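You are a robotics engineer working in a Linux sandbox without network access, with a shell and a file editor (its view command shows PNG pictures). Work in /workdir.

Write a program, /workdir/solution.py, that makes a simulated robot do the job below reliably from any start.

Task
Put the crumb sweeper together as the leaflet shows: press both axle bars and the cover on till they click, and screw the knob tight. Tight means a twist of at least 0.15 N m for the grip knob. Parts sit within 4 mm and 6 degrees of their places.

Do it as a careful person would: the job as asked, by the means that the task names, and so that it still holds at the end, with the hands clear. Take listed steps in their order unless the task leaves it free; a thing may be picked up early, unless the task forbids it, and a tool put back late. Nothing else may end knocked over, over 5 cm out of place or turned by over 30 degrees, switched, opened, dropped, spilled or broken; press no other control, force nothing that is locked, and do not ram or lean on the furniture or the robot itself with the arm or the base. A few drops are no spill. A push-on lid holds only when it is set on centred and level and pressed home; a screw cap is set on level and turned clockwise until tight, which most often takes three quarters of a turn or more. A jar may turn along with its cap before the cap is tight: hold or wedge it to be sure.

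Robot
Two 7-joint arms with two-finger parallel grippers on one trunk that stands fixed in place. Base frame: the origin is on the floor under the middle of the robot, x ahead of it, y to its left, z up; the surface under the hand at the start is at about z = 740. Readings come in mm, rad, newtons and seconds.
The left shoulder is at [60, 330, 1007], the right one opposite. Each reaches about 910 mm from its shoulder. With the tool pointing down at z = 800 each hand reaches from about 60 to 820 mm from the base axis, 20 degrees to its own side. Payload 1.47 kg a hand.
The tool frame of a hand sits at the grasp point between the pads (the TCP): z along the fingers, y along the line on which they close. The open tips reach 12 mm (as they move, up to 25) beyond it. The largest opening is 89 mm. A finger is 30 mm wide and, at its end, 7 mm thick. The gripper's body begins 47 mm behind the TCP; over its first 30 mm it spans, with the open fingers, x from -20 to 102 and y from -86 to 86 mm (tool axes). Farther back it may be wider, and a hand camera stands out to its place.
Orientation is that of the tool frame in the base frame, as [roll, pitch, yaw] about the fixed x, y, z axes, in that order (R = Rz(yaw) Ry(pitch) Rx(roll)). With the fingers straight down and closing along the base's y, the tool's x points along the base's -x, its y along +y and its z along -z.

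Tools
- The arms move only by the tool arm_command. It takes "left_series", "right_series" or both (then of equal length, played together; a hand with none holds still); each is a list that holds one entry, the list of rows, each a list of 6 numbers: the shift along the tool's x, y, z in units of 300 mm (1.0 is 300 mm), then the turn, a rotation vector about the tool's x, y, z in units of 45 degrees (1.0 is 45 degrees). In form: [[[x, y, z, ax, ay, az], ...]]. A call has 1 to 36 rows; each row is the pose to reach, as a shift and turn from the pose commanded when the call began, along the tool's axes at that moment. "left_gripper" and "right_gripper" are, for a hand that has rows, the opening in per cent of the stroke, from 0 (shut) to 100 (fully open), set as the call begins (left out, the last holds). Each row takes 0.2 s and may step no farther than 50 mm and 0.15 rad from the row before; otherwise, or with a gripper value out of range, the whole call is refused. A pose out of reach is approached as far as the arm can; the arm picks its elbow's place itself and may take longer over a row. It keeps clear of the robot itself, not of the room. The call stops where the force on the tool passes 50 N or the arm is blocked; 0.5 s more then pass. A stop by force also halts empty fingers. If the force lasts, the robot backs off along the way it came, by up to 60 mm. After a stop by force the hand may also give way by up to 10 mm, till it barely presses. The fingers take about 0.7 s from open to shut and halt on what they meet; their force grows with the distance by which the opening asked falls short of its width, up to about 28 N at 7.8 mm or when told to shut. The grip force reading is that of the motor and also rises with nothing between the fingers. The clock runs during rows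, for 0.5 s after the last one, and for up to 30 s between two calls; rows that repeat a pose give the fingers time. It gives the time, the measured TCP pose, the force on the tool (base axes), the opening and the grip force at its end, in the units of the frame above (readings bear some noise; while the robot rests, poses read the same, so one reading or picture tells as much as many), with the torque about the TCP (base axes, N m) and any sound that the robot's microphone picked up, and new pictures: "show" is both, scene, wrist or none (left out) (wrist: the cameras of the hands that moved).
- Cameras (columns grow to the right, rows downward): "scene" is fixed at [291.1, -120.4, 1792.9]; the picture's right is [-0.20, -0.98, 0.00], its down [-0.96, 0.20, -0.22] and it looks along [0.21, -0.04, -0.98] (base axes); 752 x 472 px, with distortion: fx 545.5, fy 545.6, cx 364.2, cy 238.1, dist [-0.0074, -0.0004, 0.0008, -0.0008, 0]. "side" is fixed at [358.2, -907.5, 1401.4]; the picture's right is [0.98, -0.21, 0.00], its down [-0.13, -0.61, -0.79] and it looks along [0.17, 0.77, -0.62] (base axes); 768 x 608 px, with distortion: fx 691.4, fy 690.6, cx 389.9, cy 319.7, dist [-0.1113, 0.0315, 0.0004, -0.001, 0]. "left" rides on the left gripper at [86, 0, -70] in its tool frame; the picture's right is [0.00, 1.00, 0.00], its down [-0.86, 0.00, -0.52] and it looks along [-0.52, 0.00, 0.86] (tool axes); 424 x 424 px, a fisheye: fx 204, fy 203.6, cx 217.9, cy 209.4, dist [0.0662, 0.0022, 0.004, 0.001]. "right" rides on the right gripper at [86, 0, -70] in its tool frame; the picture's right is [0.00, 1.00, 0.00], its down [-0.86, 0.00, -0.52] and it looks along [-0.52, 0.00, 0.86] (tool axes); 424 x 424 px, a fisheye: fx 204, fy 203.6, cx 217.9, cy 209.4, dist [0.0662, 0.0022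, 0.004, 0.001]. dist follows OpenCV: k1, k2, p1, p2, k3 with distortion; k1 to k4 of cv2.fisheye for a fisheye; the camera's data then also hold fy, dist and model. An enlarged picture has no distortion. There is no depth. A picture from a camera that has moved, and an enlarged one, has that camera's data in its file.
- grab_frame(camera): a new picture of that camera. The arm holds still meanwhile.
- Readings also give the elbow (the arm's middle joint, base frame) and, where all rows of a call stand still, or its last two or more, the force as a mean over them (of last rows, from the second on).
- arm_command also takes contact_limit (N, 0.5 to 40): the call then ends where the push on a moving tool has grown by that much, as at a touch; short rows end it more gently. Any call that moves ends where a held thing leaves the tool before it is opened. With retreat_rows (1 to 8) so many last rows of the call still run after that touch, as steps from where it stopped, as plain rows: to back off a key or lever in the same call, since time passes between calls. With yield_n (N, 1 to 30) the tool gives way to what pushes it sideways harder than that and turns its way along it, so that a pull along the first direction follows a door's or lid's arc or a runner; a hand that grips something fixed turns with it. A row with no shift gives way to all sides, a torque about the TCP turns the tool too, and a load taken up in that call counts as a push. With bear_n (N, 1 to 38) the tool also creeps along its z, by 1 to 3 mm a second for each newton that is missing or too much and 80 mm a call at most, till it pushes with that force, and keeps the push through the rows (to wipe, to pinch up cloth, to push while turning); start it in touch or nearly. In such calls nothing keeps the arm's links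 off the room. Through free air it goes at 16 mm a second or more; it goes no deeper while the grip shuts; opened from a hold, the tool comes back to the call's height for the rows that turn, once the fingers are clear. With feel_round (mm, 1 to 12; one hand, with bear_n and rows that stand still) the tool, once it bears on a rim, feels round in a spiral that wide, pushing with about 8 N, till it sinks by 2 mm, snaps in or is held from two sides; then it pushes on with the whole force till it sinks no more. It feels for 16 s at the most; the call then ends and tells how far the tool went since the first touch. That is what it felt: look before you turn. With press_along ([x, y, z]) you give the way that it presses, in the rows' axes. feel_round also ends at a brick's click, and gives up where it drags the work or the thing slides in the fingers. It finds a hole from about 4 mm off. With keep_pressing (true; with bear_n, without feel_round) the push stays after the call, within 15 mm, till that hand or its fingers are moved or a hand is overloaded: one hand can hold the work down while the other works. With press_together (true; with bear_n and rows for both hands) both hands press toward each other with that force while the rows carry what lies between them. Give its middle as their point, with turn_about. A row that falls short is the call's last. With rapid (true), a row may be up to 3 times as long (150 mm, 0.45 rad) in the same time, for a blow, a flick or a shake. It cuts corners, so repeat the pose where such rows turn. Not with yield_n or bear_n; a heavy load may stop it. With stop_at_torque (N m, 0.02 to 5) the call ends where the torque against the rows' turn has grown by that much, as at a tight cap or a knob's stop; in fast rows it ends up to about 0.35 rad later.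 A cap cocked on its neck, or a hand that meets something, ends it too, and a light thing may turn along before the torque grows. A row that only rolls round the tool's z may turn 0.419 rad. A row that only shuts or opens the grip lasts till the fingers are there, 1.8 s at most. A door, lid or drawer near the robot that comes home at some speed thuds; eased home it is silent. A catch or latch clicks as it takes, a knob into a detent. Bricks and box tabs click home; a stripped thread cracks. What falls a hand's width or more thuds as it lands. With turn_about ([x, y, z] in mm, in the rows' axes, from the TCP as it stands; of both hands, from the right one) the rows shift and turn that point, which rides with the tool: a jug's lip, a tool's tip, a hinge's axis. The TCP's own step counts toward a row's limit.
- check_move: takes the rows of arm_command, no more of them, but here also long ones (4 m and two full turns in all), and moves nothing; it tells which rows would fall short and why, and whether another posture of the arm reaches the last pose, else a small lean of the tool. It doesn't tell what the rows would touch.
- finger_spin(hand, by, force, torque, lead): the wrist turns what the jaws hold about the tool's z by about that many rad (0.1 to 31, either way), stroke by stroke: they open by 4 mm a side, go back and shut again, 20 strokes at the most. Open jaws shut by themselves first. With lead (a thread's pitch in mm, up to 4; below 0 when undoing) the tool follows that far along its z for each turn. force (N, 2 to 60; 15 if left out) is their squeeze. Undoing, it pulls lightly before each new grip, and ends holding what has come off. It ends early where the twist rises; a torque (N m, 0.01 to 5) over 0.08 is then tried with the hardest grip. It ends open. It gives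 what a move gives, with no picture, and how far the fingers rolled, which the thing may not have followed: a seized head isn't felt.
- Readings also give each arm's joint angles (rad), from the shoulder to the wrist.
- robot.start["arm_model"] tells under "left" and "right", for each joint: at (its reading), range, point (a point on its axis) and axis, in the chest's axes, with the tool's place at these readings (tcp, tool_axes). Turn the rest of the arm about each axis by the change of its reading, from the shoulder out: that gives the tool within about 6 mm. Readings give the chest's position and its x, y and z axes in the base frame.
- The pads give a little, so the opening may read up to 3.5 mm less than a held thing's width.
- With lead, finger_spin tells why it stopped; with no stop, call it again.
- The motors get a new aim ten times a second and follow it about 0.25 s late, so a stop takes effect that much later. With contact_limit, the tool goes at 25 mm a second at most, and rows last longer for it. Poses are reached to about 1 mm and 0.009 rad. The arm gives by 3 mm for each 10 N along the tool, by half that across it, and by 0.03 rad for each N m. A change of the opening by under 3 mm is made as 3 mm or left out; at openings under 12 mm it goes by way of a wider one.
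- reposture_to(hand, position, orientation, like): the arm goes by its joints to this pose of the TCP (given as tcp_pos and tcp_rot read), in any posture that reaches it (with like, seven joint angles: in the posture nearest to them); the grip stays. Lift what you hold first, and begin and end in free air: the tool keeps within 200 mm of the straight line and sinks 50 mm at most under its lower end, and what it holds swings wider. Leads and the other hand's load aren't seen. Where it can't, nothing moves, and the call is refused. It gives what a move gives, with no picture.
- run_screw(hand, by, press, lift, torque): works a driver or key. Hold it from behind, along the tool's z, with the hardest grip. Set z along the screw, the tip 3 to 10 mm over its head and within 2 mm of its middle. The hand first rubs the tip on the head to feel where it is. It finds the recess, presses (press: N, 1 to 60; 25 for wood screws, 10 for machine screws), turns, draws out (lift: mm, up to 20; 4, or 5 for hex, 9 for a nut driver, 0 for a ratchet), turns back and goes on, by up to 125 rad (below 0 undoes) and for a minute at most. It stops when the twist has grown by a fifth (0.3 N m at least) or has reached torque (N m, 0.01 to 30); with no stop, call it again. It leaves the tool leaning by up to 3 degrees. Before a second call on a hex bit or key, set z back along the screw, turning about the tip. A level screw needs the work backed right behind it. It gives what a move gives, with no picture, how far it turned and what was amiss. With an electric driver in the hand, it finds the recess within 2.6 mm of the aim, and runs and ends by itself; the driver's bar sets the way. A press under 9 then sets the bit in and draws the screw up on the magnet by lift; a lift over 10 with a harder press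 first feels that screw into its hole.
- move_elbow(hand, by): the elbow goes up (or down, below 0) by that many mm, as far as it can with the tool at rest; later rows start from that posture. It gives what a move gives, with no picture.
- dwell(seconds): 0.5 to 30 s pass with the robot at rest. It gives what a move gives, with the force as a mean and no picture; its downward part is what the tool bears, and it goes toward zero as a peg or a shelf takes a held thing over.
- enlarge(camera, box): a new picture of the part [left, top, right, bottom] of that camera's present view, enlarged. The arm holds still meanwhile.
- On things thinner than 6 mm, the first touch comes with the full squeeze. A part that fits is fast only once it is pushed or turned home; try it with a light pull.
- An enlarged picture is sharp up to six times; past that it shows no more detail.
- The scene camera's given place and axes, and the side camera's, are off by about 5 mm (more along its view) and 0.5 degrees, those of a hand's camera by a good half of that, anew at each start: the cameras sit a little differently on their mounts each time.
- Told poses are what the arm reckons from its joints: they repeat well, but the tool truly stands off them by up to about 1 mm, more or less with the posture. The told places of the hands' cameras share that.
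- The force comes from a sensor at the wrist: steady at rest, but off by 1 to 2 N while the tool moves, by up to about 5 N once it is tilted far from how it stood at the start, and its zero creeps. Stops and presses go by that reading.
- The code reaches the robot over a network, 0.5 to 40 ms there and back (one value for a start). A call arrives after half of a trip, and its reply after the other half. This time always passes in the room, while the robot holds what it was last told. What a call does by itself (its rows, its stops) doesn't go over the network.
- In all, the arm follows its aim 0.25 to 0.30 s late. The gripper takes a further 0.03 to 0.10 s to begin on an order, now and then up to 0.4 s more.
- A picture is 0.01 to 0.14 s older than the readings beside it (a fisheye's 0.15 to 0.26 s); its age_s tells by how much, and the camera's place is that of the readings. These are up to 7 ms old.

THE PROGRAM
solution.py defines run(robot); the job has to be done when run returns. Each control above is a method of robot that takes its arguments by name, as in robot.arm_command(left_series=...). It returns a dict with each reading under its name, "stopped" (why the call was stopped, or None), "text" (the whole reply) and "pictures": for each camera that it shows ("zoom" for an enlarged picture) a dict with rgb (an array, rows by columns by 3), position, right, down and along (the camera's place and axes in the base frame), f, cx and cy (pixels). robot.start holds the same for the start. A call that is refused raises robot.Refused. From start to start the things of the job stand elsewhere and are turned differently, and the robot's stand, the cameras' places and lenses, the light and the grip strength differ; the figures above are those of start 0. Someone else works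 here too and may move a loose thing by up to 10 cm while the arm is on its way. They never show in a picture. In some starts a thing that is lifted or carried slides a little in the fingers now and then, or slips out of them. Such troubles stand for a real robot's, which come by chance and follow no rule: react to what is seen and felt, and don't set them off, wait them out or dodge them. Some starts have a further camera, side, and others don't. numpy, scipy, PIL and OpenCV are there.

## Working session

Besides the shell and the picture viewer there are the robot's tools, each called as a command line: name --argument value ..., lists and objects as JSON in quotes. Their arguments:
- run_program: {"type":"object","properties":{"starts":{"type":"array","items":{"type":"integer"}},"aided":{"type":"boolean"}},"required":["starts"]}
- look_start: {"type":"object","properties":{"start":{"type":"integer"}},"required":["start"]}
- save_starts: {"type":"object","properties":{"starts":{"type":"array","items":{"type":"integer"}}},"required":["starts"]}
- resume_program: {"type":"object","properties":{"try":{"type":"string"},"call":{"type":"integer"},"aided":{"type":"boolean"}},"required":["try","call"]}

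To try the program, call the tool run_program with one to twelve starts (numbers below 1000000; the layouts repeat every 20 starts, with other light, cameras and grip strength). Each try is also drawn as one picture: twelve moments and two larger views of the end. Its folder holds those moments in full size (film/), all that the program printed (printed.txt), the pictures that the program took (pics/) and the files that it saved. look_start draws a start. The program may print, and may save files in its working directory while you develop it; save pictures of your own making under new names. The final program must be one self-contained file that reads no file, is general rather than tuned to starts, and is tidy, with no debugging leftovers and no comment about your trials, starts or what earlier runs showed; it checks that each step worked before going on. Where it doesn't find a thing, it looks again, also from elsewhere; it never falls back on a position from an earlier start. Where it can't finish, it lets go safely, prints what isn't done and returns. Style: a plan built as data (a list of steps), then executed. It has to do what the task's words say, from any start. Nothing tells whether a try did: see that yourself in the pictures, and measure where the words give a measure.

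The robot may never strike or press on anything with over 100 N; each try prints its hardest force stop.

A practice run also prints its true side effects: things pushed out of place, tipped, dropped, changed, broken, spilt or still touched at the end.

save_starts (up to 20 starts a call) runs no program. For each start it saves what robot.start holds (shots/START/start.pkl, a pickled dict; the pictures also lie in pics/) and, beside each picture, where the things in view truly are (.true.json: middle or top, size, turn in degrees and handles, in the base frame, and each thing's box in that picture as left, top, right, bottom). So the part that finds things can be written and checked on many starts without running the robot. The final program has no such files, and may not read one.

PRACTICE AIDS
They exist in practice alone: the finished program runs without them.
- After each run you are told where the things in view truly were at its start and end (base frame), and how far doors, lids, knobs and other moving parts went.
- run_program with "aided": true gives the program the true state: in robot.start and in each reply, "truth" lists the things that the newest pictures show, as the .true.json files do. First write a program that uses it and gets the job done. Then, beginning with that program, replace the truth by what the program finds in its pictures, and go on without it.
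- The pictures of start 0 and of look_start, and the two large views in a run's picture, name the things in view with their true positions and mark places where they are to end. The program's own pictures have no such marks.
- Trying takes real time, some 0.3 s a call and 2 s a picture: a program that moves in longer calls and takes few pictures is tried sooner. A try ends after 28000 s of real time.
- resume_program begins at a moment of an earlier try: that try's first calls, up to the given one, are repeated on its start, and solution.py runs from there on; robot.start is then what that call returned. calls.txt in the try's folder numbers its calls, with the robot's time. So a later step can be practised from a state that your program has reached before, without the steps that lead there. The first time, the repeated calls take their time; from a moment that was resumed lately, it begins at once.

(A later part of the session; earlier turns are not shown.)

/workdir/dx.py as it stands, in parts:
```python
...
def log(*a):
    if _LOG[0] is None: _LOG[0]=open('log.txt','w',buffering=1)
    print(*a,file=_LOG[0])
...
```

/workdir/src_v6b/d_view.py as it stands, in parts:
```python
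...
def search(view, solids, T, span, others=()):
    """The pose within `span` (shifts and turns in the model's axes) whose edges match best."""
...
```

```bash
cd /workdir && cat dx.py e8.py m48.py m40.py && ls runs/044_start241 | head -20 && grep -n "axle bar" runs/044_start241/printed.txt | head -30
```

```text
import pickle,sys,time
np.set_printoptions(precision=2,suppress=True,linewidth=190)
_LOG=[None]; _N=[0]; _B=[None]
def log(*a):
    if _LOG[0] is None: _LOG[0]=open('log.txt','w',buffering=1)
    print(*a,file=_LOG[0])
def ps(T): return '[%.2f %.2f %.2f] yaw %.2f tilt %.2f'%(*T[:3,3],math.degrees(yaw_of(T)),math.degrees(math.acos(min(1,abs(T[2,2])))))
def tool(x,y,z,yawdeg,lean=0): return flat(x,y,z,math.radians(yawdeg))@FINGERS_DOWN@pose(turn=(0,math.radians(lean),0))
def _who(d=2):
    f=sys._getframe(d); out=[]
    while f and len(out)<3:
        if f.f_code.co_name not in('play','go','<lambda>','_call','_refine','call','_travel','_bear','_survey'): out.append(f.f_code.co_name)
        f=f.f_back
    return '<'.join(out)
class _Robot:
    def __init__(s,r): s._r=r; s.start=r.start; s.Refused=r.Refused
    def __getattr__(s,name):
        def _call(**k):
            try: R=getattr(s._r,name)(**k)
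            except s.Refused as e: log('REFUSED',name,e); raise
            _N[0]+=1
            if name=='grab_frame':
                p=dict(R['pictures'][k['camera']]); b=_B[0]
                for h in (b.hands if b else []):
                    if h.side==k['camera']: p.update(tcp=h.pose,open=h.opening,mount=h.mount,table_z=h.table_z,held=h.held and (h.held.kind.name,h.held.grip))
                if b: p.update(chassis=b.chassis,fitted=[(t.kind.name,t.pose) for t in b.fitted],loose=[(t.kind.name,t.pose) for t in b.loose],leaflet=b.leaflet)
                pickle.dump(p,open('c%03d.pkl'%_N[0],'wb')); log('#%d pic'%_N[0],k['camera'],_who())
            else:
                side=k.get('hand') or ('left' if 'left_series' in k else 'right')
                extra=[(q[:130],R[q]) for q in R if not q.startswith(('left','right','chest','stops so')) and q not in('stopped','text','time','pictures','truth')]
                T=np.eye(4); T[:3,:3]=Rotation.from_euler('xyz',R[side+'_tcp_rot']).as_matrix(); T[:3,3]=R[side+'_tcp_pos']
                log('#%d %.0fs'%(_N[0],R['time']),_who(),side[0],ps(T),'F',np.array(R[side+'_contact_force']),'T',np.array(R[side+'_torque']),'o',R[side+'_opening'],'q7 %.2f'%R[side+'_joint angles'][6],*[('STOP '+a[11:18]+str(b)[:(0 if 'as much as' in str(b) else 150)] if a.startswith('stopped') else '%s: %s'%(a,b)) for a,b in extra])
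            if 'truth' in R and name=='grab_frame': s.truth=R['truth']
            return R
        return _call
_r0=refine
def _refine(view,solids,T,sigma,others=(),prior=None):
    f=_r0(view,solids,T,sigma,others,prior); w=_who(); b=_B[0]; P=f.pose
    if w.startswith('measure_held'): P=inverse(b.active.held.kind.grip())@inverse(b.active.pose)@P
    if w.startswith(('lay_in','knob_height')): P=inverse(b.chassis)@P
    if w.startswith('fitted<measure_sweeper'): w='measure_sweeper'
    if not w.startswith(('find','fitted','<listcomp>','fit_on_table')): log('      fit',w.split('<')[0],ps(P),'sup %.2f n %d'%(f.support,f.count))
    return f
refine=_refine
_i0=Bench.__init__
def _init(s,*a): _i0(s,*a); _B[0]=s
Bench.__init__=_init
_s0=Bench.survey
def _survey(s,*a):
    _s0(s,*a); log('SURVEY',None if s.chassis is None else ps(s.chassis),[(t.kind.name.split()[-1],*map(int,t.pose[:2,3])) for t in s.loose])
Bench.survey=_survey
_S0=Setback.__init__
def _sb(s,*a): _S0(s,*a); log('SETBACK',*a)
Setback.__init__=_sb
_p0=pick
def pick(bench,hand,kind,P,lean=0):
    log('== PICK',kind.name,hand.side,'lean',lean); return _p0(bench,hand,kind,P,lean)
_b0=Hand.bear
def _bear(s,*a,**k):
    c=_b0(s,*a,**k); b=_B[0]
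    if s.held and b.chassis is not None:
        P=s.pose@s.held.grip; log('      BEAR',s.held.kind.name,ps(inverse(b.chassis)@P),'contact',carry(inverse(P),c)[:2])
    return c
Hand.bear=_bear
_a0=PlanView.agreement
def _agree(s,*a):
    r=_a0(s,*a); log('      AGREE %.2f'%r); return r
PlanView.agreement=_agree
_run0=run
def run(robot):
    t=time.time(); _run0(_Robot(robot)); log('END real %.0f s'%(time.time()-t))
_NAME={AXLE.name:'wheel',ROLLER.name:'roller',COMB.name:'comb',PAN.name:'pan',BAR.name:'bar',COVER.name:'cover',KNOB.name:'knob'}
_su0=size_up
def size_up(bench,kind,views,rough):
    t=_su0(bench,kind,views,rough); tr=[q for q in getattr(bench.robot,'__dict__',{}).get('truth',[]) if _NAME[kind.name] in q['name']]
    tr=min(tr,key=lambda q:norm(np.array(q['centre'])-rough[:3,3]),default=None)
    log('STRAY',kind.name,t and ('up' if t.kind is kind else 'rolled%d'%ROLLED_OVER[kind].index(t.kind),ps(t.pose@pose(t.kind.middle)),'room %.0f'%room_round(bench,*t)),'truth',tr and (tr['centre'],tr['tilt']))
    return t
_t0=Hand.travel
def _travel(s,T,*a):
    r=_t0(s,T,*a); off=inverse(T)@s.pose
    if norm(off[:3,3])>3: log('SHORT',norm(off[:3,3]),r)
    return r
Hand.travel=_travel
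_pc0=push_clear
def push_clear(*a):
    r=_pc0(*a); log('PUSHED',r); return r
_ft0=fit_on_table
def fit_on_table(*a):
    f=_ft0(*a); log('      fit fit_on_table',ps(f.pose),'sup %.2f n %d'%(f.support,f.count)); return f

# resume with everything but the knob in place
_i1=Bench.__init__
def _init1(s,robot,parts):
    robot.start=dict(robot.start); robot.start['pictures']={'scene':0,'side':0}
    _i1(s,robot,[st.kind for st in FULL if st.action in (lay_in,start_thread)])
    s.build([Thing(st.kind,st.seat) for st in FULL if st.action is lay_in])
    s.active=s.hands[1]
    for h in s.hands: log('hand',h.side,ps(h.pose),h.opening)
Bench.__init__=_init1
FULL=PLAN
PLAN=[Step(find_chassis,CHASSIS)]+FULL[14:]
from m40 import *
import sys
ims=[]
for n in map(int,sys.argv[2:]):
    p,v=V(sys.argv[1],n); i=draw(v,[],1,label=str(n)); ims.append(cv2.resize(i,None,fx=300/i.shape[0],fy=300/i.shape[0],interpolation=cv2.INTER_AREA))
tile(ims,3,'v/a.png')
from dv import *
def V(run,n):
    p=loadpic(f'runs/{run}/c{n:03d}.pkl')
    if 'tcp' in p: return p,View(p,p['tcp']@p['mount'],[(finger_solids(p['open'],'unknown'),p['tcp'])])
    return p,View(p)
if __name__=='__main__':
    ims=[]
    for n,P in ((149,flat(656.45,-142.77,739.6,math.radians(74))),(152,flat(696.47,-97.40,739.61,math.radians(71.32))),(154,flat(698.10,-91.99,739.61,math.radians(71.38)))):
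        p,v=V('042_start225',n); f=refine(v,BAR.solids,P,LEVEL); ims.append(draw(v,[f],1.5,label=str(n)))
        print(n,[(d,round(refine(v,BAR.solids,P@flat(d,0,0),LEVEL).support,2)) for d in range(-40,61,5)])
    p,v=V('042_start225',160); ims.append(draw(v,[],1.5))
    tile(ims,2,'v/a.png')
c003.pkl
c004.pkl
c006.pkl
c008.pkl
c014.pkl
c017.pkl
c024.pkl
c026.pkl
c028.pkl
c034.pkl
c037.pkl
c044.pkl
c046.pkl
c048.pkl
c054.pkl
c057.pkl
c064.pkl
c066.pkl
c068.pkl
c074.pkl
1:put in the axle bar: the axle bar is not where it was
2:put in the axle bar: the axle bar has slipped
3:put in the axle bar: the fingers have missed the axle bar
4:put in the axle bar: the fingers have missed the axle bar
5:put in the axle bar: the fingers have missed the axle bar
6:put in the axle bar: the fingers have missed the axle bar
7:put in the axle bar: the fingers have missed the axle bar
8:put in the axle bar: the fingers have missed the axle bar
9:put in the axle bar: the fingers have missed the axle bar
10:Not done: put in the axle bar, press home the axle bar, put in the cover, press home the cover, set on the grip knob, tighten the grip knob
```

```bash
cd /workdir && sed -n 195,260p runs/044_start241/log.txt | cut -c1-220
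```

```text
#126 pic left look<sight<pick
      fit fit_on_table [575.68 221.00 740.26] yaw 65.97 tilt 0.01 sup 0.82 n 188
#127 205s pick<pick<fetch l [576.00 221.00 798.10] yaw 66.00 tilt 0.24 F [-0.3  0.3 -0.6] T [-0.05 -0.05  0.  ] o 44.8 q7 1.30
#128 pic left look<sight<pick
      fit fit_on_table [575.61 221.24 740.26] yaw 65.98 tilt 0.02 sup 0.83 n 295
#129 206s pick<pick<fetch l [576.40 221.10 793.50] yaw 66.00 tilt 0.29 F [-0.5  0.1 -0.4] T [-0.03 -0.08  0.  ] o 44.8 q7 1.30
#130 208s lower<grasp<pick l [575.80 220.20 781.80] yaw 66.00 tilt 0.24 F [-0.3  0.2 -0.5] T [-0.03 -0.05  0.  ] o 44.8 q7 1.30
#131 209s grip<grasp<pick l [575.50 220.80 782.10] yaw 66.00 tilt 0.21 F [-0.3  0.2 -0.5] T [-0.03 -0.03  0.  ] o 27.4 q7 1.29
#132 210s grasp<pick<pick l [576.10 221.00 802.10] yaw 66.00 tilt 0.21 F [-0.3 -0.1 -0.8] T [ 0.01 -0.06  0.  ] o 27.4 q7 1.30
#133 215s travel<convey<put_in l [432.50 -98.60 827.40] yaw 19.08 tilt 0.25 F [-0.3  0.1 -0.7] T [-0.02 -0.04  0.01] o 27.4 q7 1.25
#134 pic left look<measure<put_in
      fit measure_held [0.38 -0.02 0.19] yaw -0.17 tilt 0.02 sup 0.68 n 213
      fit measure_sweeper [417.11 -51.51 740.09] yaw 109.19 tilt 0.02 sup 0.91 n 601
#135 216s put_in<lay_in<run l [432.40 -98.60 826.00] yaw 19.08 tilt 0.25 F [-0.4  0.3 -0.7] T [-0.05 -0.06  0.  ] o 27.4 q7 1.25
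#136 218s put_in<lay_in<run l [432.50 -98.00 811.00] yaw 19.08 tilt 0.25 F [-0.4  0.2 -0.8] T [-0.03 -0.06  0.01] o 27.4 q7 1.25
#137 pic left look<measure<put_in
      fit measure_held [0.30 -0.01 -0.00] yaw -0.30 tilt 0.05 sup 0.71 n 217
      fit measure_sweeper [416.74 -51.86 740.06] yaw 109.11 tilt 0.03 sup 0.89 n 596
#138 219s settle<put_in<lay_in l [432.40 -98.30 811.10] yaw 19.60 tilt 0.27 F [-0.6  0.2 -0.9] T [-0.04 -0.08  0.01] o 27.4 q7 1.25
#139 221s lower<put_in<lay_in l [432.50 -98.50 802.00] yaw 19.60 tilt 0.35 F [-0.5  0.5  0.3] T [-0.06 -0.02  0.  ] o 27.4 q7 1.25 STOP row 7 (
#140 223s bear<put_in<lay_in l [432.60 -98.40 797.50] yaw 19.48 tilt 0.03 F [-0.2  0.3 -0.8] T [-0.04 -0.03  0.01] o 27.4 q7 1.26
      BEAR crumb pan [-49.16 -0.05 15.95] yaw -89.93 tilt 0.08 contact [ 9.63 23.68]
#141 224s rise<put_in<lay_in l [432.60 -98.30 811.20] yaw 19.48 tilt 0.03 F [-0.5  0.2 -0.7] T [-0.04 -0.07  0.  ] o 27.4 q7 1.26
#142 225s put_in<lay_in<run l [432.50 -98.30 811.00] yaw 19.48 tilt 0.03 F [-0.4  0.2 -0.7] T [-0.03 -0.07  0.  ] o 27.4 q7 1.26
#143 pic left look<measure<put_in
      fit measure_held [0.23 0.01 -0.14] yaw -0.36 tilt 0.07 sup 0.72 n 218
      fit measure_sweeper [416.64 -51.70 739.94] yaw 108.97 tilt 0.10 sup 0.90 n 596
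#144 226s settle<put_in<lay_in l [432.50 -98.30 811.00] yaw 19.48 tilt 0.03 F [-0.4  0.2 -0.8] T [-0.04 -0.07  0.  ] o 27.4 q7 1.26
#145 229s lower<put_in<lay_in l [432.50 -98.70 785.10] yaw 19.48 tilt 0.03 F [-0.3  0.3  0. ] T [-0.09 -0.04  0.01] o 26.6 q7 1.26 STOP row 13 
#146 231s bear<put_in<lay_in l [432.90 -99.10 784.90] yaw 19.42 tilt 0.15 F [-0.6  1.1  4.5] T [-0.08  0.08 -0.03] o 26.6 q7 1.26
      BEAR crumb pan [-50.18 -0.11 3.27] yaw -89.91 tilt 0.06 contact [-24.5    5.53]
#147 232s rise<release<lay_in l [432.70 -98.70 787.30] yaw 19.48 tilt 0.03 F [-0.5  0.2 -0.8] T [-0.04 -0.08  0.  ] o 26.6 q7 1.26
#148 233s grip<release<lay_in l [432.70 -98.70 787.30] yaw 19.48 tilt 0.03 F [-0.5  0.2 -0.7] T [-0.03 -0.08  0.01] o 32.9 q7 1.26
#149 234s rise<release<lay_in l [432.90 -98.70 822.00] yaw 19.48 tilt 0.12 F [-0.4  0.1 -0.7] T [-0.02 -0.06  0.01] o 32.9 q7 1.25
#150 pic left look<lay_in<run
      fit measure_sweeper [416.51 -51.91 739.78] yaw 108.94 tilt 0.08 sup 0.91 n 618
      fit lay_in [-49.66 -0.01 3.03] yaw 90.88 tilt 0.02 sup 0.99 n 76
      AGREE 0.98
== PICK axle bar left lean 0
#151 240s travel<approach<pick l [298.00 -30.00 818.10] yaw -94.48 tilt 0.03 F [-0.5  0.2 -0.6] T [-0.04 -0.08  0.  ] o 28.1 q7 -0.59
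#152 pic left look<sight<pick
      fit fit_on_table [295.60 -37.90 739.93] yaw -94.65 tilt 0.01 sup 1.00 n 212
#153 243s pick<pick<fetch l [297.10 -17.60 782.90] yaw -94.48 tilt 0.09 F [-0.5  0.4 -0.3] T [-0.06 -0.09  0.01] o 28.1 q7 -0.56
#154 pic left look<sight<pick
      fit fit_on_table [295.20 -37.81 739.92] yaw -94.65 tilt 0.00 sup 0.98 n 273
#155 246s pick<pick<fetch l [297.20 -17.70 778.60] yaw -94.48 tilt 0.03 F [-0.5  0.3 -0.5] T [-0.05 -0.08  0.01] o 28.1 q7 -0.56
#156 248s lower<grasp<pick l [296.80 -17.40 769.30] yaw -94.48 tilt 0.09 F [-0.4  0.5 -0.4] T [-0.08 -0.06  0.01] o 28.1 q7 -0.54
#157 249s grip<grasp<pick l [296.80 -17.40 769.30] yaw -94.48 tilt 0.09 F [-0.3  0.5 -0.5] T [-0.08 -0.06  0.01] o 10.0 q7 -0.54
#158 250s grasp<pick<pick l [296.70 -17.10 789.00] yaw -94.48 tilt 0.09 F [-0.4  0.2 -0.9] T [-0.03 -0.07  0.01] o 10.0 q7 -0.58
#159 253s travel<convey<put_in l [394.00 -38.30 830.70] yaw -71.22 tilt 0.30 F [-0.4  0.5 -0.7] T [-0.08 -0.06  0.01] o 10.0 q7 -0.31
#160 pic left look<measure<put_in
      fit measure_held [-0.52 -0.02 -0.68] yaw -0.13 tilt 0.35 sup 0.96 n 194
      fit measure_sweeper [416.44 -51.40 739.63] yaw 108.83 tilt 0.10 sup 0.90 n 433
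#161 254s put_in<lay_in<run l [370.60 -45.90 831.10] yaw -71.22 tilt 0.30 F [-0.5  0.1 -0.6] T [-0.01 -0.07  0.  ] o 10.0 q7 -0.27
#162 256s put_in<lay_in<run l [371.30 -45.20 800.00] yaw -71.22 tilt 0.30 F [-0.6  0.1 -0.8] T [-0.01 -0.09  0.01] o 10.0 q7 -0.24
#163 pic left look<measure<put_in
      fit measure_held [-0.52 0.01 -0.72] yaw -0.14 tilt 0.36 sup 0.96 n 201
      fit measure_sweeper [416.32 -51.47 739.60] yaw 108.82 tilt 0.10 sup 0.91 n 285
#164 258s settle<put_in<lay_in l [371.20 -45.30 800.10] yaw -71.22 tilt 0.30 F [-0.5  0.1 -0.8] T [-0.01 -0.08  0.01] o 10.0 q7 -0.24
#165 259s lower<put_in<lay_in l [370.90 -46.00 791.90] yaw -71.22 tilt 0.30 F [-0.2  0.1  0.3] T [-0.01 -0.07 -0.01] o 10.0 q7 -0.24 STOP row 6 (
#166 261s bear<put_in<lay_in l [371.20 -46.20 791.60] yaw -71.22 tilt 0.36 F [-1.4  1.7  5.3] T [ 0.11 -0.06  0.01] o 10.0 q7 -0.23
      BEAR axle bar [-0.99 40.85 22.20] yaw 179.83 tilt 0.37 contact [-33.32   9.06]
#167 262s rise<release<lay_in l [370.70 -45.60 791.90] yaw -71.22 tilt 0.35 F [ 0.  -0.2  0.4] T [-0.02 -0.1   0.01] o 10.0 q7 -0.24
#168 263s grip<release<lay_in l [370.60 -45.50 792.10] yaw -71.22 tilt 0.35 F [-0.7  0.3  0. ] T [-0.04 -0.09  0.  ] o 15.9 q7 -0.23
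#169 264s rise<release<lay_in l [370.90 -45.00 827.40] yaw -71.22 tilt 0.45 F [-0.4  0.1 -0.6] T [-0.02 -0.07  0.  ] o 15.9 q7 -0.27
#170 pic left look<lay_in<run
```

```bash
cd /workdir && sed -n 275,375p runs/044_start241/log.txt | cut -c1-200
```

```text
#181 pic right look<sight<pick
      fit look [607.24 -165.35 820.48] yaw 85.24 tilt 0.17 sup 1.00 n 151
      fit fit_on_table [610.17 -135.26 739.98] yaw 85.16 tilt 0.00 sup 1.00 n 222
#182 292s pick<pick<fetch r [609.90 -157.30 784.20] yaw 85.31 tilt 0.15 F [0.4 0.6 0.7] T [-0.09  0.06  0.  ] o 27.8 q7 -1.53
#183 pic right look<sight<pick
      fit fit_on_table [603.27 -128.58 740.00] yaw 80.77 tilt 0.00 sup 0.02 n 356
SETBACK the axle bar is not where it was
#184 298s rise<free_hand<run r [608.90 -156.70 813.90] yaw 85.31 tilt 0.15 F [0.4 0.7 0.2] T [-0.1   0.06  0.  ] o 27.8 q7 -1.51
#185 304s travel<park<use r [377.60 -518.00 999.70] yaw -60.39 tilt 0.25 F [0.3 0.7 0.4] T [-0.1   0.06  0.  ] o 27.8 q7 0.92
SHORT 3.1384709652952623 True
#186 pic scene overviews<find_stray<recover
#187 pic side overviews<find_stray<recover
#188 310s travel<approach<look_round r [655.10 -265.10 879.60] yaw 85.83 tilt 25.93 F [0.2 0.7 0.5] T [-0.1   0.07 -0.04] o 39.6 q7 -1.78
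#189 pic right look<look_round<find_stray
#190 312s travel<approach<look_round r [547.00 -251.20 829.00] yaw 85.83 tilt 25.93 F [0.6 0.4 0.6] T [-0.07  0.11 -0.01] o 39.6 q7 -1.94
#191 pic right look<look_round<find_stray
STRAY axle bar ('up', '[654.90 -197.56 744.93] yaw -96.09 tilt 0.02', 'room 92') truth None
== PICK axle bar right lean 0.15
#192 318s travel<approach<pick r [649.10 -219.00 821.20] yaw 84.22 tilt 8.73 F [0.4 0.4 0.7] T [-0.05  0.08  0.  ] o 27.8 q7 -1.64
#193 pic right look<sight<pick
      fit fit_on_table [655.20 -196.57 739.97] yaw 83.89 tilt 0.02 sup 1.00 n 308
#194 321s pick<pick<fetch r [649.40 -218.40 785.00] yaw 84.22 tilt 8.78 F [0.4 0.5 0.8] T [-0.07  0.08 -0.01] o 27.8 q7 -1.66
#195 pic right look<sight<pick
      fit fit_on_table [654.96 -196.72 739.97] yaw 83.89 tilt 0.01 sup 1.00 n 270
#196 324s pick<pick<fetch r [649.60 -218.70 780.60] yaw 84.22 tilt 8.73 F [0.3 0.9 0.8] T [-0.13  0.06 -0.02] o 27.8 q7 -1.66
#197 325s lower<grasp<pick r [649.70 -218.10 770.60] yaw 84.22 tilt 8.73 F [0.1 0.5 0.7] T [-0.06  0.03 -0.01] o 27.8 q7 -1.67
#198 326s grip<grasp<pick r [649.90 -217.90 771.20] yaw 84.22 tilt 8.78 F [1.  0.5 2.3] T [-0.11  0.02  0.01] o 10.4 q7 -1.67
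#199 328s grasp<pick<pick r [649.20 -218.60 790.80] yaw 84.22 tilt 8.73 F [0.3 0.7 0.5] T [-0.1   0.06 -0.02] o 10.4 q7 -1.66
#200 332s travel<convey<set_down r [635.60 -175.00 824.80] yaw 70.47 tilt 7.51 F [0.7 0.4 1.1] T [-0.08  0.11 -0.02] o 0.0 q7 -1.29 STOP row 5 (the held thing left the tool; the commanded pose is now 
SHORT 248.9879107113469 False
#201 333s check_hold<convey<set_down r [635.40 -175.20 824.40] yaw 70.47 tilt 7.48 F [0.5 0.2 0.6] T [-0.02  0.11 -0.01] o 0.0 q7 -1.29
SETBACK the axle bar has slipped
#202 334s rise<free_hand<run r [635.70 -174.90 854.50] yaw 70.59 tilt 7.48 F [0.4 0.5 0.6] T [-0.07  0.07 -0.01] o 0.0 q7 -1.27
#203 339s travel<park<use r [379.70 -520.10 1000.30] yaw -59.93 tilt 0.19 F [0.3 0.7 0.5] T [-0.1   0.04 -0.01] o 0.0 q7 0.95
#204 pic scene overviews<find_stray<recover
#205 pic side overviews<find_stray<recover
#206 346s travel<approach<look_round r [658.10 -248.40 876.80] yaw 85.89 tilt 25.81 F [0.5 0.6 0.6] T [-0.08  0.11 -0.02] o 40.0 q7 -1.78
#207 pic right look<look_round<find_stray
#208 348s travel<approach<look_round r [549.60 -234.10 827.70] yaw 85.89 tilt 25.81 F [0.6 0.5 0.6] T [-0.08  0.13 -0.02] o 40.0 q7 -1.87
#209 pic right look<look_round<find_stray
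STRAY axle bar ('rolled0', '[657.95 -180.43 744.92] yaw -96.26 tilt 0.01', 'room 107') truth None
#210 353s travel<approach<take_up r [650.60 -182.30 822.80] yaw 84.57 tilt 17.28 F [0.2 0.7 0.5] T [-0.09  0.07 -0.03] o 18.1 q7 -1.60
#211 354s take_up<recover<fetch r [650.90 -182.70 792.20] yaw 84.63 tilt 17.42 F [0.4 0.8 0.7] T [-0.14  0.07 -0.03] o 18.1 q7 -1.65
#212 356s lower<grasp<take_up r [650.80 -182.20 772.80] yaw 84.63 tilt 17.42 F [0.5 0.6 0.8] T [-0.09  0.11 -0.01] o 18.1 q7 -1.68
#213 357s grip<grasp<take_up r [651.30 -181.90 776.40] yaw 84.57 tilt 17.55 F [-2.   0.4  7. ] T [-0.2   0.15 -0.06] o 0.0 q7 -1.68
#214 359s grip<grasp<take_up r [651.00 -181.80 776.50] yaw 84.57 tilt 17.51 F [0.6 0.8 0.9] T [-0.11  0.13 -0.02] o 18.1 q7 -1.68
SETBACK the fingers have missed the axle bar
#215 360s rise<free_hand<run r [651.10 -182.30 803.10] yaw 84.63 tilt 17.26 F [0.5 0.3 0.9] T [-0.04  0.11 -0.02] o 18.1 q7 -1.65
#216 366s travel<park<use r [379.40 -518.60 1000.70] yaw -60.28 tilt 0.25 F [0.7 0.4 0.7] T [-0.06  0.11 -0.02] o 18.1 q7 0.95
#217 pic scene overviews<find_stray<recover
#218 pic side overviews<find_stray<recover
#219 372s travel<approach<look_round r [658.00 -247.80 876.70] yaw 85.71 tilt 25.75 F [0.6 0.6 0.7] T [-0.08  0.13 -0.04] o 40.0 q7 -1.77
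#220 pic right look<look_round<find_stray
#221 374s travel<approach<look_round r [549.70 -233.30 827.70] yaw 86.17 tilt 25.70 F [0.6 0.9 1. ] T [-0.13  0.14 -0.04] o 40.0 q7 -1.86
#222 pic right look<look_round<find_stray
STRAY axle bar ('rolled0', '[657.81 -179.36 744.92] yaw -96.33 tilt 0.02', 'room 107') truth None
#223 380s travel<approach<take_up r [650.50 -181.30 822.40] yaw 84.40 tilt 17.01 F [0.8 0.4 0.6] T [-0.06  0.14 -0.01] o 18.1 q7 -1.60
#224 381s take_up<recover<fetch r [650.80 -181.50 791.10] yaw 84.40 tilt 17.01 F [0.5 0.6 0.5] T [-0.09  0.11 -0.01] o 18.1 q7 -1.65
#225 383s lower<grasp<take_up r [650.60 -181.20 772.60] yaw 84.51 tilt 17.01 F [0.4 0.5 0.9] T [-0.08  0.09 -0.02] o 18.1 q7 -1.68
#226 384s grip<grasp<take_up r [650.00 -181.20 775.40] yaw 84.40 tilt 16.99 F [-0.5  0.3  2.7] T [-0.08  0.11 -0.02] o 0.0 q7 -1.68 STOP row 2 (the held thing left the tool; the commanded pose is now 
#227 386s grip<grasp<take_up r [650.10 -181.30 775.60] yaw 84.40 tilt 17.01 F [0.7 0.6 0.8] T [-0.09  0.15 -0.01] o 18.1 q7 -1.68
SETBACK the fingers have missed the axle bar
#228 387s rise<free_hand<run r [650.20 -181.50 805.50] yaw 84.51 tilt 17.01 F [0.2 0.8 0.3] T [-0.11  0.05 -0.04] o 18.1 q7 -1.64
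#229 393s travel<park<use r [379.90 -519.70 999.30] yaw -60.28 tilt 0.15 F [0.2 0.6 0.7] T [-0.07  0.04 -0.01] o 18.1 q7 0.95
#230 pic scene overviews<find_stray<recover
#231 pic side overviews<find_stray<recover
#232 399s travel<approach<look_round r [658.30 -249.70 876.70] yaw 85.77 tilt 25.64 F [0.7 0.5 0.6] T [-0.07  0.15 -0.02] o 40.0 q7 -1.78
#233 pic right look<look_round<find_stray
#234 401s travel<approach<look_round r [549.90 -234.40 827.40] yaw 85.89 tilt 25.92 F [0.8 0.8 1. ] T [-0.11  0.17 -0.04] o 40.0 q7 -1.89
#235 pic right look<look_round<find_stray
STRAY axle bar ('rolled0', '[658.55 -180.40 744.93] yaw -96.47 tilt 0.02', 'room 107') truth None
#236 408s travel<approach<take_up r [651.30 -182.40 822.70] yaw 84.40 tilt 17.21 F [0.7 0.3 0.6] T [-0.05  0.14  0.  ] o 18.1 q7 -1.62
#237 408s take_up<recover<fetch r [652.20 -182.60 792.20] yaw 84.40 tilt 17.21 F [0.6 0.3 0.4] T [-0.04  0.1  -0.01] o 18.1 q7 -1.67
#238 410s lower<grasp<take_up r [651.30 -182.40 772.30] yaw 84.40 tilt 17.21 F [0.7 0.4 0.6] T [-0.06  0.14  0.  ] o 18.1 q7 -1.68
#239 411s grip<grasp<take_up r [651.00 -182.10 775.30] yaw 84.40 tilt 17.28 F [-3.1  0.2  6.7] T [-0.15  0.17 -0.06] o 0.0 q7 -1.67
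#240 413s grip<grasp<take_up r [650.60 -182.10 775.20] yaw 84.40 tilt 17.17 F [0.9 0.3 0.9] T [-0.05  0.17 -0.01] o 18.1 q7 -1.68
SETBACK the fingers have missed the axle bar
#241 414s rise<free_hand<run r [651.10 -182.00 802.10] yaw 84.40 tilt 17.21 F [1.  0.5 0.6] T [-0.08  0.17  0.  ] o 18.1 q7 -1.64
#242 420s travel<park<use r [379.90 -520.40 1000.20] yaw -59.93 tilt 0.19 F [0.6 0.5 0.7] T [-0.06  0.1  -0.01] o 18.1 q7 0.94
#243 pic scene overviews<find_stray<recover
#244 pic side overviews<find_stray<recover
#245 426s travel<approach<look_round r [660.70 -249.60 877.50] yaw 86.00 tilt 25.92 F [0.9 0.6 0.8] T [-0.08  0.18 -0.01] o 40.0 q7 -1.78
#246 pic right look<look_round<find_stray
#247 428s travel<approach<look_round r [551.80 -235.30 827.90] yaw 86.17 tilt 25.78 F [0.9 0.5 0.7] T [-0.08  0.18 -0.02] o 40.0 q7 -1.88
#248 pic right look<look_round<find_stray
STRAY axle bar ('rolled0', '[659.75 -180.58 744.94] yaw 84.00 tilt 0.02', 'room 108') truth None
#249 434s travel<approach<take_up r [653.00 -182.40 823.10] yaw 84.80 tilt 17.10 F [0.9 0.4 0.7] T [-0.06  0.16  0.  ] o 18.1 q7 -1.62
#250 435s take_up<recover<fetch r [652.90 -183.10 791.80] yaw 84.80 tilt 17.10 F [1.  0.5 0.8] T [-0.08  0.19 -0.01] o 18.1 q7 -1.67
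#251 436s lower<grasp<take_up r [652.50 -182.60 772.90] yaw 84.80 tilt 17.10 F [0.9 0.2 0.7] T [-0.03  0.16  0.01] o 18.1 q7 -1.70
#252 438s grip<grasp<take_up r [652.60 -182.30 776.50] yaw 84.68 tilt 17.21 F [-1.9  0.3  7. ] T [-0.16  0.19 -0.05] o 0.0 q7 -1.69
#253 439s grip<grasp<take_up r [652.20 -182.40 776.50] yaw 84.80 tilt 17.10 F [0.9 0.6 0.5] T [-0.08  0.15 -0.01] o 18.1 q7 -1.69
SETBACK the fingers have missed the axle bar
#254 440s rise<free_hand<run r [652.40 -182.50 802.80] yaw 84.80 tilt 17.10 F [1.2 0.5 0.8] T [-0.08  0.21  0.  ] o 18.1 q7 -1.66
#255 446s travel<park<use r [379.90 -520.00 999.80] yaw -59.99 tilt 0.23 F [0.9 0.7 0.4] T [-0.09  0.14 -0.01] o 18.1 q7 0.95
#256 pic scene overviews<find_stray<recover
#257 pic side overviews<find_stray<recover
#258 453s travel<approach<look_round r [659.90 -249.60 877.30] yaw 85.89 tilt 25.88 F [0.6 0.9 0.7] T [-0.13  0.14 -0.05] o 40.0 q7 -1.78
#259 pic right look<look_round<find_stray
#260 455s travel<approach<look_round r [551.70 -234.50 827.60] yaw 85.89 tilt 25.88 F [0.8 0.7 0.9] T [-0.1   0.17 -0.03] o 40.0 q7 -1.88
#261 pic right look<look_round<find_stray
STRAY axle bar ('rolled0', '[659.62 -180.28 744.94] yaw -96.35 tilt 0.02', 'room 108') truth None
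```

```bash
cd /workdir && cat > m50.py <<'E'
import glob,re,collections,numpy as np
D=collections.defaultdict(list)
for f in sorted(glob.glob('runs/04[0-4]_*/log.txt'))+sorted(glob.glob('runs/03[0-9]_*/log.txt')):
    kind=None
    for l in open(f):
        m=re.match(r'== PICK (.*) (left|right)',l)
        if m: kind=m[1]
        m=re.search(r'fit measure_held \[(\S+) (\S+) (\S+)\].*sup (\S+) n (\d+)',l)
        if m: D[kind].append((float(m[3]),float(m[4]),int(m[5]),f))
for k,v in D.items():
    a=np.array([x[:3] for x in v]); print(k,len(a),'sup pct',np.percentile(a[:,1],[0,1,5,25,50]).round(2),'z pct',np.percentile(a[:,0],[0,1,5,50,95,100]).round(1))
    print('    ',[(x[0],x[1],x[3][5:17]) for x in v if abs(x[0])>3.5][:14])
E
python3 m50.py
```

```text
grip knob 74 sup pct [0.82 0.82 0.85 0.96 0.98] z pct [-2.4 -2.4 -2.2 -0.   0.7  1.2]
     []
wheel axle 160 sup pct [0.61 0.66 0.72 0.78 0.81] z pct [-1.4 -1.3 -1.  -0.1  0.6  1.2]
     []
brush roller 160 sup pct [0.74 0.75 0.77 0.82 0.85] z pct [-2.3 -1.9 -1.4 -0.2  1.   2.2]
     []
comb 82 sup pct [0.41 0.42 0.58 0.68 0.77] z pct [-7.7 -7.5 -2.3 -0.1  0.9  1.5]
     [(-7.7, 0.42, '044_start244'), (-7.42, 0.46, '044_start244')]
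crumb pan 165 sup pct [0.52 0.55 0.58 0.66 0.7 ] z pct [-2.9 -2.3 -1.6 -0.7  0.5  1.3]
     []
axle bar 177 sup pct [0.63 0.66 0.85 0.91 0.95] z pct [-4.7 -4.1 -2.8 -0.2  0.9  2.3]
     [(-3.73, 0.94, '041_start112'), (-4.17, 0.64, '042_start225'), (-4.68, 0.68, '042_start225'), (-4.06, 0.69, '042_start225'), (-3.52, 0.95, '043_start232'), (-3.75, 0.95, '043_start232'), (-3.74, 0.94, '043_start232')]
cover 82 sup pct [0.62 0.63 0.66 0.71 0.75] z pct [-1.8 -1.8 -1.1 -0.3  0.6  0.9]
     []
```

```bash
cd /workdir && cat e6.py && cat src/d_view.py | sed -n 1,179p
```

```text
# injected drops, with the program's own recovery
import random
_seen=set(); _rnd=[None]
MODES={AXLE:'by by none',ROLLER:'none',COMB:'tip none',PAN:'none on on',BAR:'tip none',COVER:'none',KNOB:'none'}
def _drop(bench,hand,kind,seat,mode,rnd):
    grip=hand.held.grip
    if mode=='tip':
        Q=bench.free_spot(kind,lambda P:bench.strain(hand,P@inverse(grip)))
        T=raised(Q@inverse(grip),45); convey(hand,T)
        s=1 if (T[:3,1]@(T[:3,3]-SHOULDERS[hand.side]))<0 else -1
        c=(T@grip)[:3,3]
        hand.go(pose(c,s*(1.35 if kind is KNOB else 1.05)*T[:3,0])@pose(-c)@T)
    elif mode=='none': return False
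    elif mode in('by','side'):
        y=46+kind.high[1]+rnd.uniform(2,5) if mode=='by' else 46+6
        Q=min([bench.chassis@flat(rnd.uniform(-40,40),s*y,(26 if mode=='by' else 45)-kind.low[2],0)@t for t in kind.turns() for s in SIDES],key=lambda U:bench.strain(hand,U@inverse(grip))+1000*(min(t.kind.gap(t.pose,kind.outline(U)).min() for t in bench.loose)<15))
        if bench.strain(hand,Q@inverse(grip))==math.inf: return False
        convey(hand,raised(Q,20)@inverse(grip)); hand.go(Q@inverse(grip),step=10,contact_limit=4)
    else:
        Q=bench.chassis@flat(rnd.uniform(-100,100),rnd.uniform(-55,55),0,0)
        Q=min([Q@flat(0,0,52-kind.low[2],yaw_of(seat)+rnd.uniform(-.5,.5))@t for t in kind.turns()],key=lambda U:bench.strain(hand,U@inverse(grip)))
        if bench.strain(hand,Q@inverse(grip))==math.inf: return False
        convey(hand,Q@inverse(grip))
    hand.grip(kind.width+25); hand.held=None; hand.rise(40)
    log('DROPPED',kind.name,mode); return True
_f0=fetch
def fetch(bench,kind,seat):
    hand=_f0(bench,kind,seat)
    if _rnd[0] is None: _rnd[0]=random.Random(int(abs(bench.chassis[0,3]*1000)))
    key=(kind.name,tuple(seat[:2,3]))
    if key not in _seen:
        _seen.add(key)
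        if kind in MODES and _drop(bench,hand,kind,seat,_rnd[0].choice(MODES[kind].split()),_rnd[0]): raise Setback('injected')
    return hand
_mn0=move_neighbour
def move_neighbour(*a):
    r=_mn0(*a); log('NEIGHBOUR',r); return r

# ---------------------------------------------------------------- pictures and model fitting

Edges = namedtuple("Edges", "points across contrast")
Fit = namedtuple("Fit", "pose support count points targets across weights")


def shaded(paint, normal):
    return TINTS[paint] * (0.6 + 0.4 * np.clip(normal[:, 2:], 0, 1))


class View:
    """One picture with its camera, which stands where it is told to unless `camera` is given."""

    def __init__(self, picture, camera=None, hides=()):
        self.rgb = np.asarray(picture["rgb"])
        if camera is None:
            axes = np.array([picture["right"], picture["down"], picture["along"]], float).T
            camera = pose(picture["position"], Rotation.from_matrix(axes).as_rotvec())
        self.pose = camera
        self.focal = np.array([picture["f"], picture.get("fy", picture["f"])], float)
        self.middle = np.array([picture["cx"], picture["cy"]], float)
        self.model, self.dist = picture.get("model"), picture.get("dist")
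        self.hides = list(hides)
        self.size = np.array(self.rgb.shape[1::-1])
        self.tints = cv2.GaussianBlur(self.rgb.astype(np.float32), (0, 0), 0.6) @ COLOUR_AXES.T

    @property
    def eye(self):
        return self.pose[:3, 3]

    def project(self, points, camera=None):
        x, y, z = np.moveaxis(carry(inverse(self.pose if camera is None else camera), points), -1, 0)
        if self.model == "fisheye":
            r = np.hypot(x, y) + 1e-9
            angle = np.arctan2(r, z)
            gain = angle * np.polyval([*self.dist[::-1], 1], angle ** 2) / r
            x, y = x * gain, y * gain
        else:
            x, y = x / np.maximum(z, 1), y / np.maximum(z, 1)
            if self.model == "radial":
                k1, k2, p1, p2, k3 = self.dist
                r2 = np.minimum(x * x + y * y, 1.5)
                gain = np.polyval([k3, k2, k1, 1], r2)
                x, y = (x * gain + 2 * p1 * x * y + p2 * (r2 + 2 * x * x),
                        y * gain + 2 * p2 * x * y + p1 * (r2 + 2 * y * y))
        return np.stack([x, y], -1) * self.focal + self.middle

    def shows(self, pixels, margin=4):
        inside = ((pixels > margin) & (pixels < self.size - 1 - margin)).all(-1)
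        if self.model == "fisheye":
            inside &= np.linalg.norm(pixels - self.middle, axis=-1) < 1.1 * self.focal[0]
        return inside

    def sample(self, pixels, image=None):
        """The picture's values at an (n, m, 2) array of pixel places."""
        image = self.tints if image is None else image
        return cv2.remap(image, pixels.astype(np.float32), None, cv2.INTER_LINEAR,
                         borderMode=cv2.BORDER_REPLICATE)

    def mm_per_pixel(self, point):
        step = self.project(np.array([point, point + self.pose[:3, 0]]))
        return 1 / norm(step[1] - step[0])

    def edges(self, solids, T, others=()):
        """The model's edges that this picture should show, with the contrast expected of each."""
        scale = self.mm_per_pixel(T[:3, 3])
        local, tangents = edge_samples(solids, carry(inverse(T), self.eye), max(1.0, 2.5 * scale))
        points, tangents = carry(T, local), tangents @ T[:3, :3].T
        pixels = self.project(points)
        rays = unit(points - self.eye)
        aside = unit(np.cross(tangents, rays))
        bodies = [(solids, T), *others, *self.hides]
        distance = np.linalg.norm(points - self.eye, axis=1)
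        keep = self.shows(pixels) & (first_hits(bodies, self.eye, rays)[0] > distance - 0.3)
        keep &= np.linalg.norm(np.cross(tangents, rays), axis=1) > 0.25
        hues, tints = [], []
        for gap in (2.2, 0.7, -0.7, -2.2):
            _, paint, normal = first_hits(bodies, self.eye, unit(points + gap * scale * aside - self.eye))
            keep &= paint != UNKNOWN
            hues.append(TINTS[paint, 1:])
            tints.append(shaded(paint, normal))
        contrast = tints[1] - tints[2]
        before, own, after = np.linalg.norm(np.diff(tints, axis=0), axis=2)
        keep &= (own > 20) & (np.maximum(before, after) < np.maximum(25, 0.55 * own))
        contrast[np.linalg.norm(hues[1] - hues[2], axis=1) > 35, 0] *= 0.25
        along = unit(self.project(points + 0.2 * tangents) - pixels)
        across = along[:, ::-1] * (1, -1)
        across *= np.sign((across * (self.project(points + 0.2 * aside) - pixels)).sum(1))[:, None]
        return Edges(local[keep], across[keep], unit(contrast[keep]))

    def edge_strength(self, edges, T, steps, adapt):
        """Contrast in the expected sense at each edge point, so many pixels across the edge;
        with `adapt`, the colours found beside the edge correct that sense."""
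        pixels = self.project(carry(T, edges.points))
        places = pixels[:, None] + np.r_[steps[0] - 0.5, steps, steps[-1] + 0.5][:, None] * edges.across[:, None]
        along = edges.across[:, None, ::-1] * (1, -1)
        profile = sum(self.sample(places + k * along) for k in (-1, 0, 1)) / 3
        sense = edges.contrast
        if adapt:
            seen = unit((profile[:, -3] - profile[:, 2]) * (1, 0.4, 0.4))
            sense = np.where((unit(profile[:, -3] - profile[:, 2]) * sense).sum(1, keepdims=True) > 0.2, seen, sense)
        return pixels, ((profile[:, 2:] - profile[:, :-2]) * sense[:, None]).sum(2)

    def likeness(self, kind, T, others):
        """How well the picture's light and dark go with those of a part at T, from -1 to 1."""
        points = carry(T, np.random.default_rng(0).uniform(kind.low, kind.high, (3000, 3)))
        rays, pixels = unit(points - self.eye), self.project(points)
        reach, paint, normal = first_hits([(kind.solids, T)], self.eye, rays)
        shown = self.shows(pixels) & (reach < first_hits([*others, *self.hides], self.eye, rays)[0])
        both = np.array([shaded(paint, normal)[shown, 0], self.sample(pixels[None])[0, shown, 0]])
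        both -= both.sum(1, keepdims=True) / max(shown.sum(), 1)
        return float(unit(both[0]) @ unit(both[1]))


def search(view, solids, T, span, others=()):
    """The pose within `span` (shifts and turns in the model's axes) whose edges match best."""
    edges = view.edges(solids, T, others)
    if len(edges.points) < 12:
        return T
    pick = np.linspace(0, len(edges.points) - 1, min(len(edges.points), 220)).astype(int)
    points, across, contrast = (a[pick] for a in edges)
    scale = view.mm_per_pixel(T[:3, 3])
    lever = np.sqrt([(points[:, [1, 2]] ** 2).sum(1).max(), (points[:, [0, 2]] ** 2).sum(1).max(),
                     (points[:, :2] ** 2).sum(1).max()])
    span = np.array(span, float)
    travel = span * np.r_[1, 1, 1, lever]
    step = max(1.2 * scale, 0.5)
    while np.prod(2 * np.ceil(travel / step) + 1) > 5000:
        step *= 1.15
    blur = max(0.6 * step / scale, 0.7)
    image = cv2.GaussianBlur(view.tints, (0, 0), blur)
    grid = np.stack(np.meshgrid(*[np.linspace(-s, s, 2 * int(n) + 1) for s, n in
                                  zip(span, np.ceil(travel / step))]), -1).reshape(-1, 6)
    turns = Rotation.from_rotvec(grid[:, 3:]).as_matrix()
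    pixels = view.project(carry(T, points @ turns.transpose(0, 2, 1) + grid[:, None, :3]))
    rise = view.sample(pixels + blur * across, image) - view.sample(pixels - blur * across, image)
    best = grid[np.tanh((rise * contrast).sum(2) / 20).sum(1).argmax()]
    T = T @ pose(best[:3], best[3:])
    if step > max(2 * scale, 0.8):
        return search(view, solids, T, np.minimum(span, 1.3 * step / np.r_[1, 1, 1, lever]), others)
    return T


def refine(view, solids, T, sigma, others=(), prior=None):
    """Least-squares fit of the model's edges; `sigma` tells how well the prior pose is known."""
    prior = T if prior is None else prior
    sigma = np.maximum(sigma, 1e-5)
    for radius in (3.5, 2.5, 2.0):
        edges = view.edges(solids, T, others)
        if len(edges.points) < 12:
            return Fit(T, 0.0, 0, None, None, None, None)
        steps = np.arange(-radius - 0.5, radius + 0.6, 0.5)
        pixels, strength = view.edge_strength(edges, T, steps, adapt=radius < 2.5)
        inner = strength[:, 1:-1]
        peaks = (inner >= strength[:, :-2]) & (inner > strength[:, 2:]) & (inner > 2.0)
        k = (peaks * inner * np.exp(-0.5 * (steps[1:-1] / radius) ** 2)).argmax(1)
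        rows = np.arange(len(k))
        before, peak, after = (strength[rows, k + i] for i in range(3))
        shift = steps[k + 1] + 0.25 * (before - after) / np.minimum(before - 2 * peak + after, -1e-6)
        found = peaks[rows, k]
        targets = pixels + (found * shift)[:, None] * edges.across
        trust = found * np.clip(peak / 8, 0, 1)

        def misses(U):
            return ((view.project(carry(U, edges.points)) - targets) * edges.across).sum(1)

        for _ in range(4):
            miss = misses(T)
            nudges = np.diag([1e-2] * 3 + [1e-4] * 3)
            slopes = np.stack([(misses(T @ pose(d[:3], d[3:])) - miss) / d.max() for d in nudges], 1)
            weights = trust / (1 + (miss / (0.3 * radius)) ** 2)
            off = inverse(prior) @ T
            normal = slopes.T * weights @ slopes + np.diag(sigma ** -2)
            step = -np.linalg.solve(normal, slopes.T @ (weights * miss) + np.r_[off[:3, 3], turn_of(off)] / sigma ** 2)
            T = T @ pose(step[:3], step[3:])
    support = float((found & (np.abs(misses(T)) < 1.0)).mean())
    return Fit(T, support, len(k), edges.points, targets, edges.across, weights)
```

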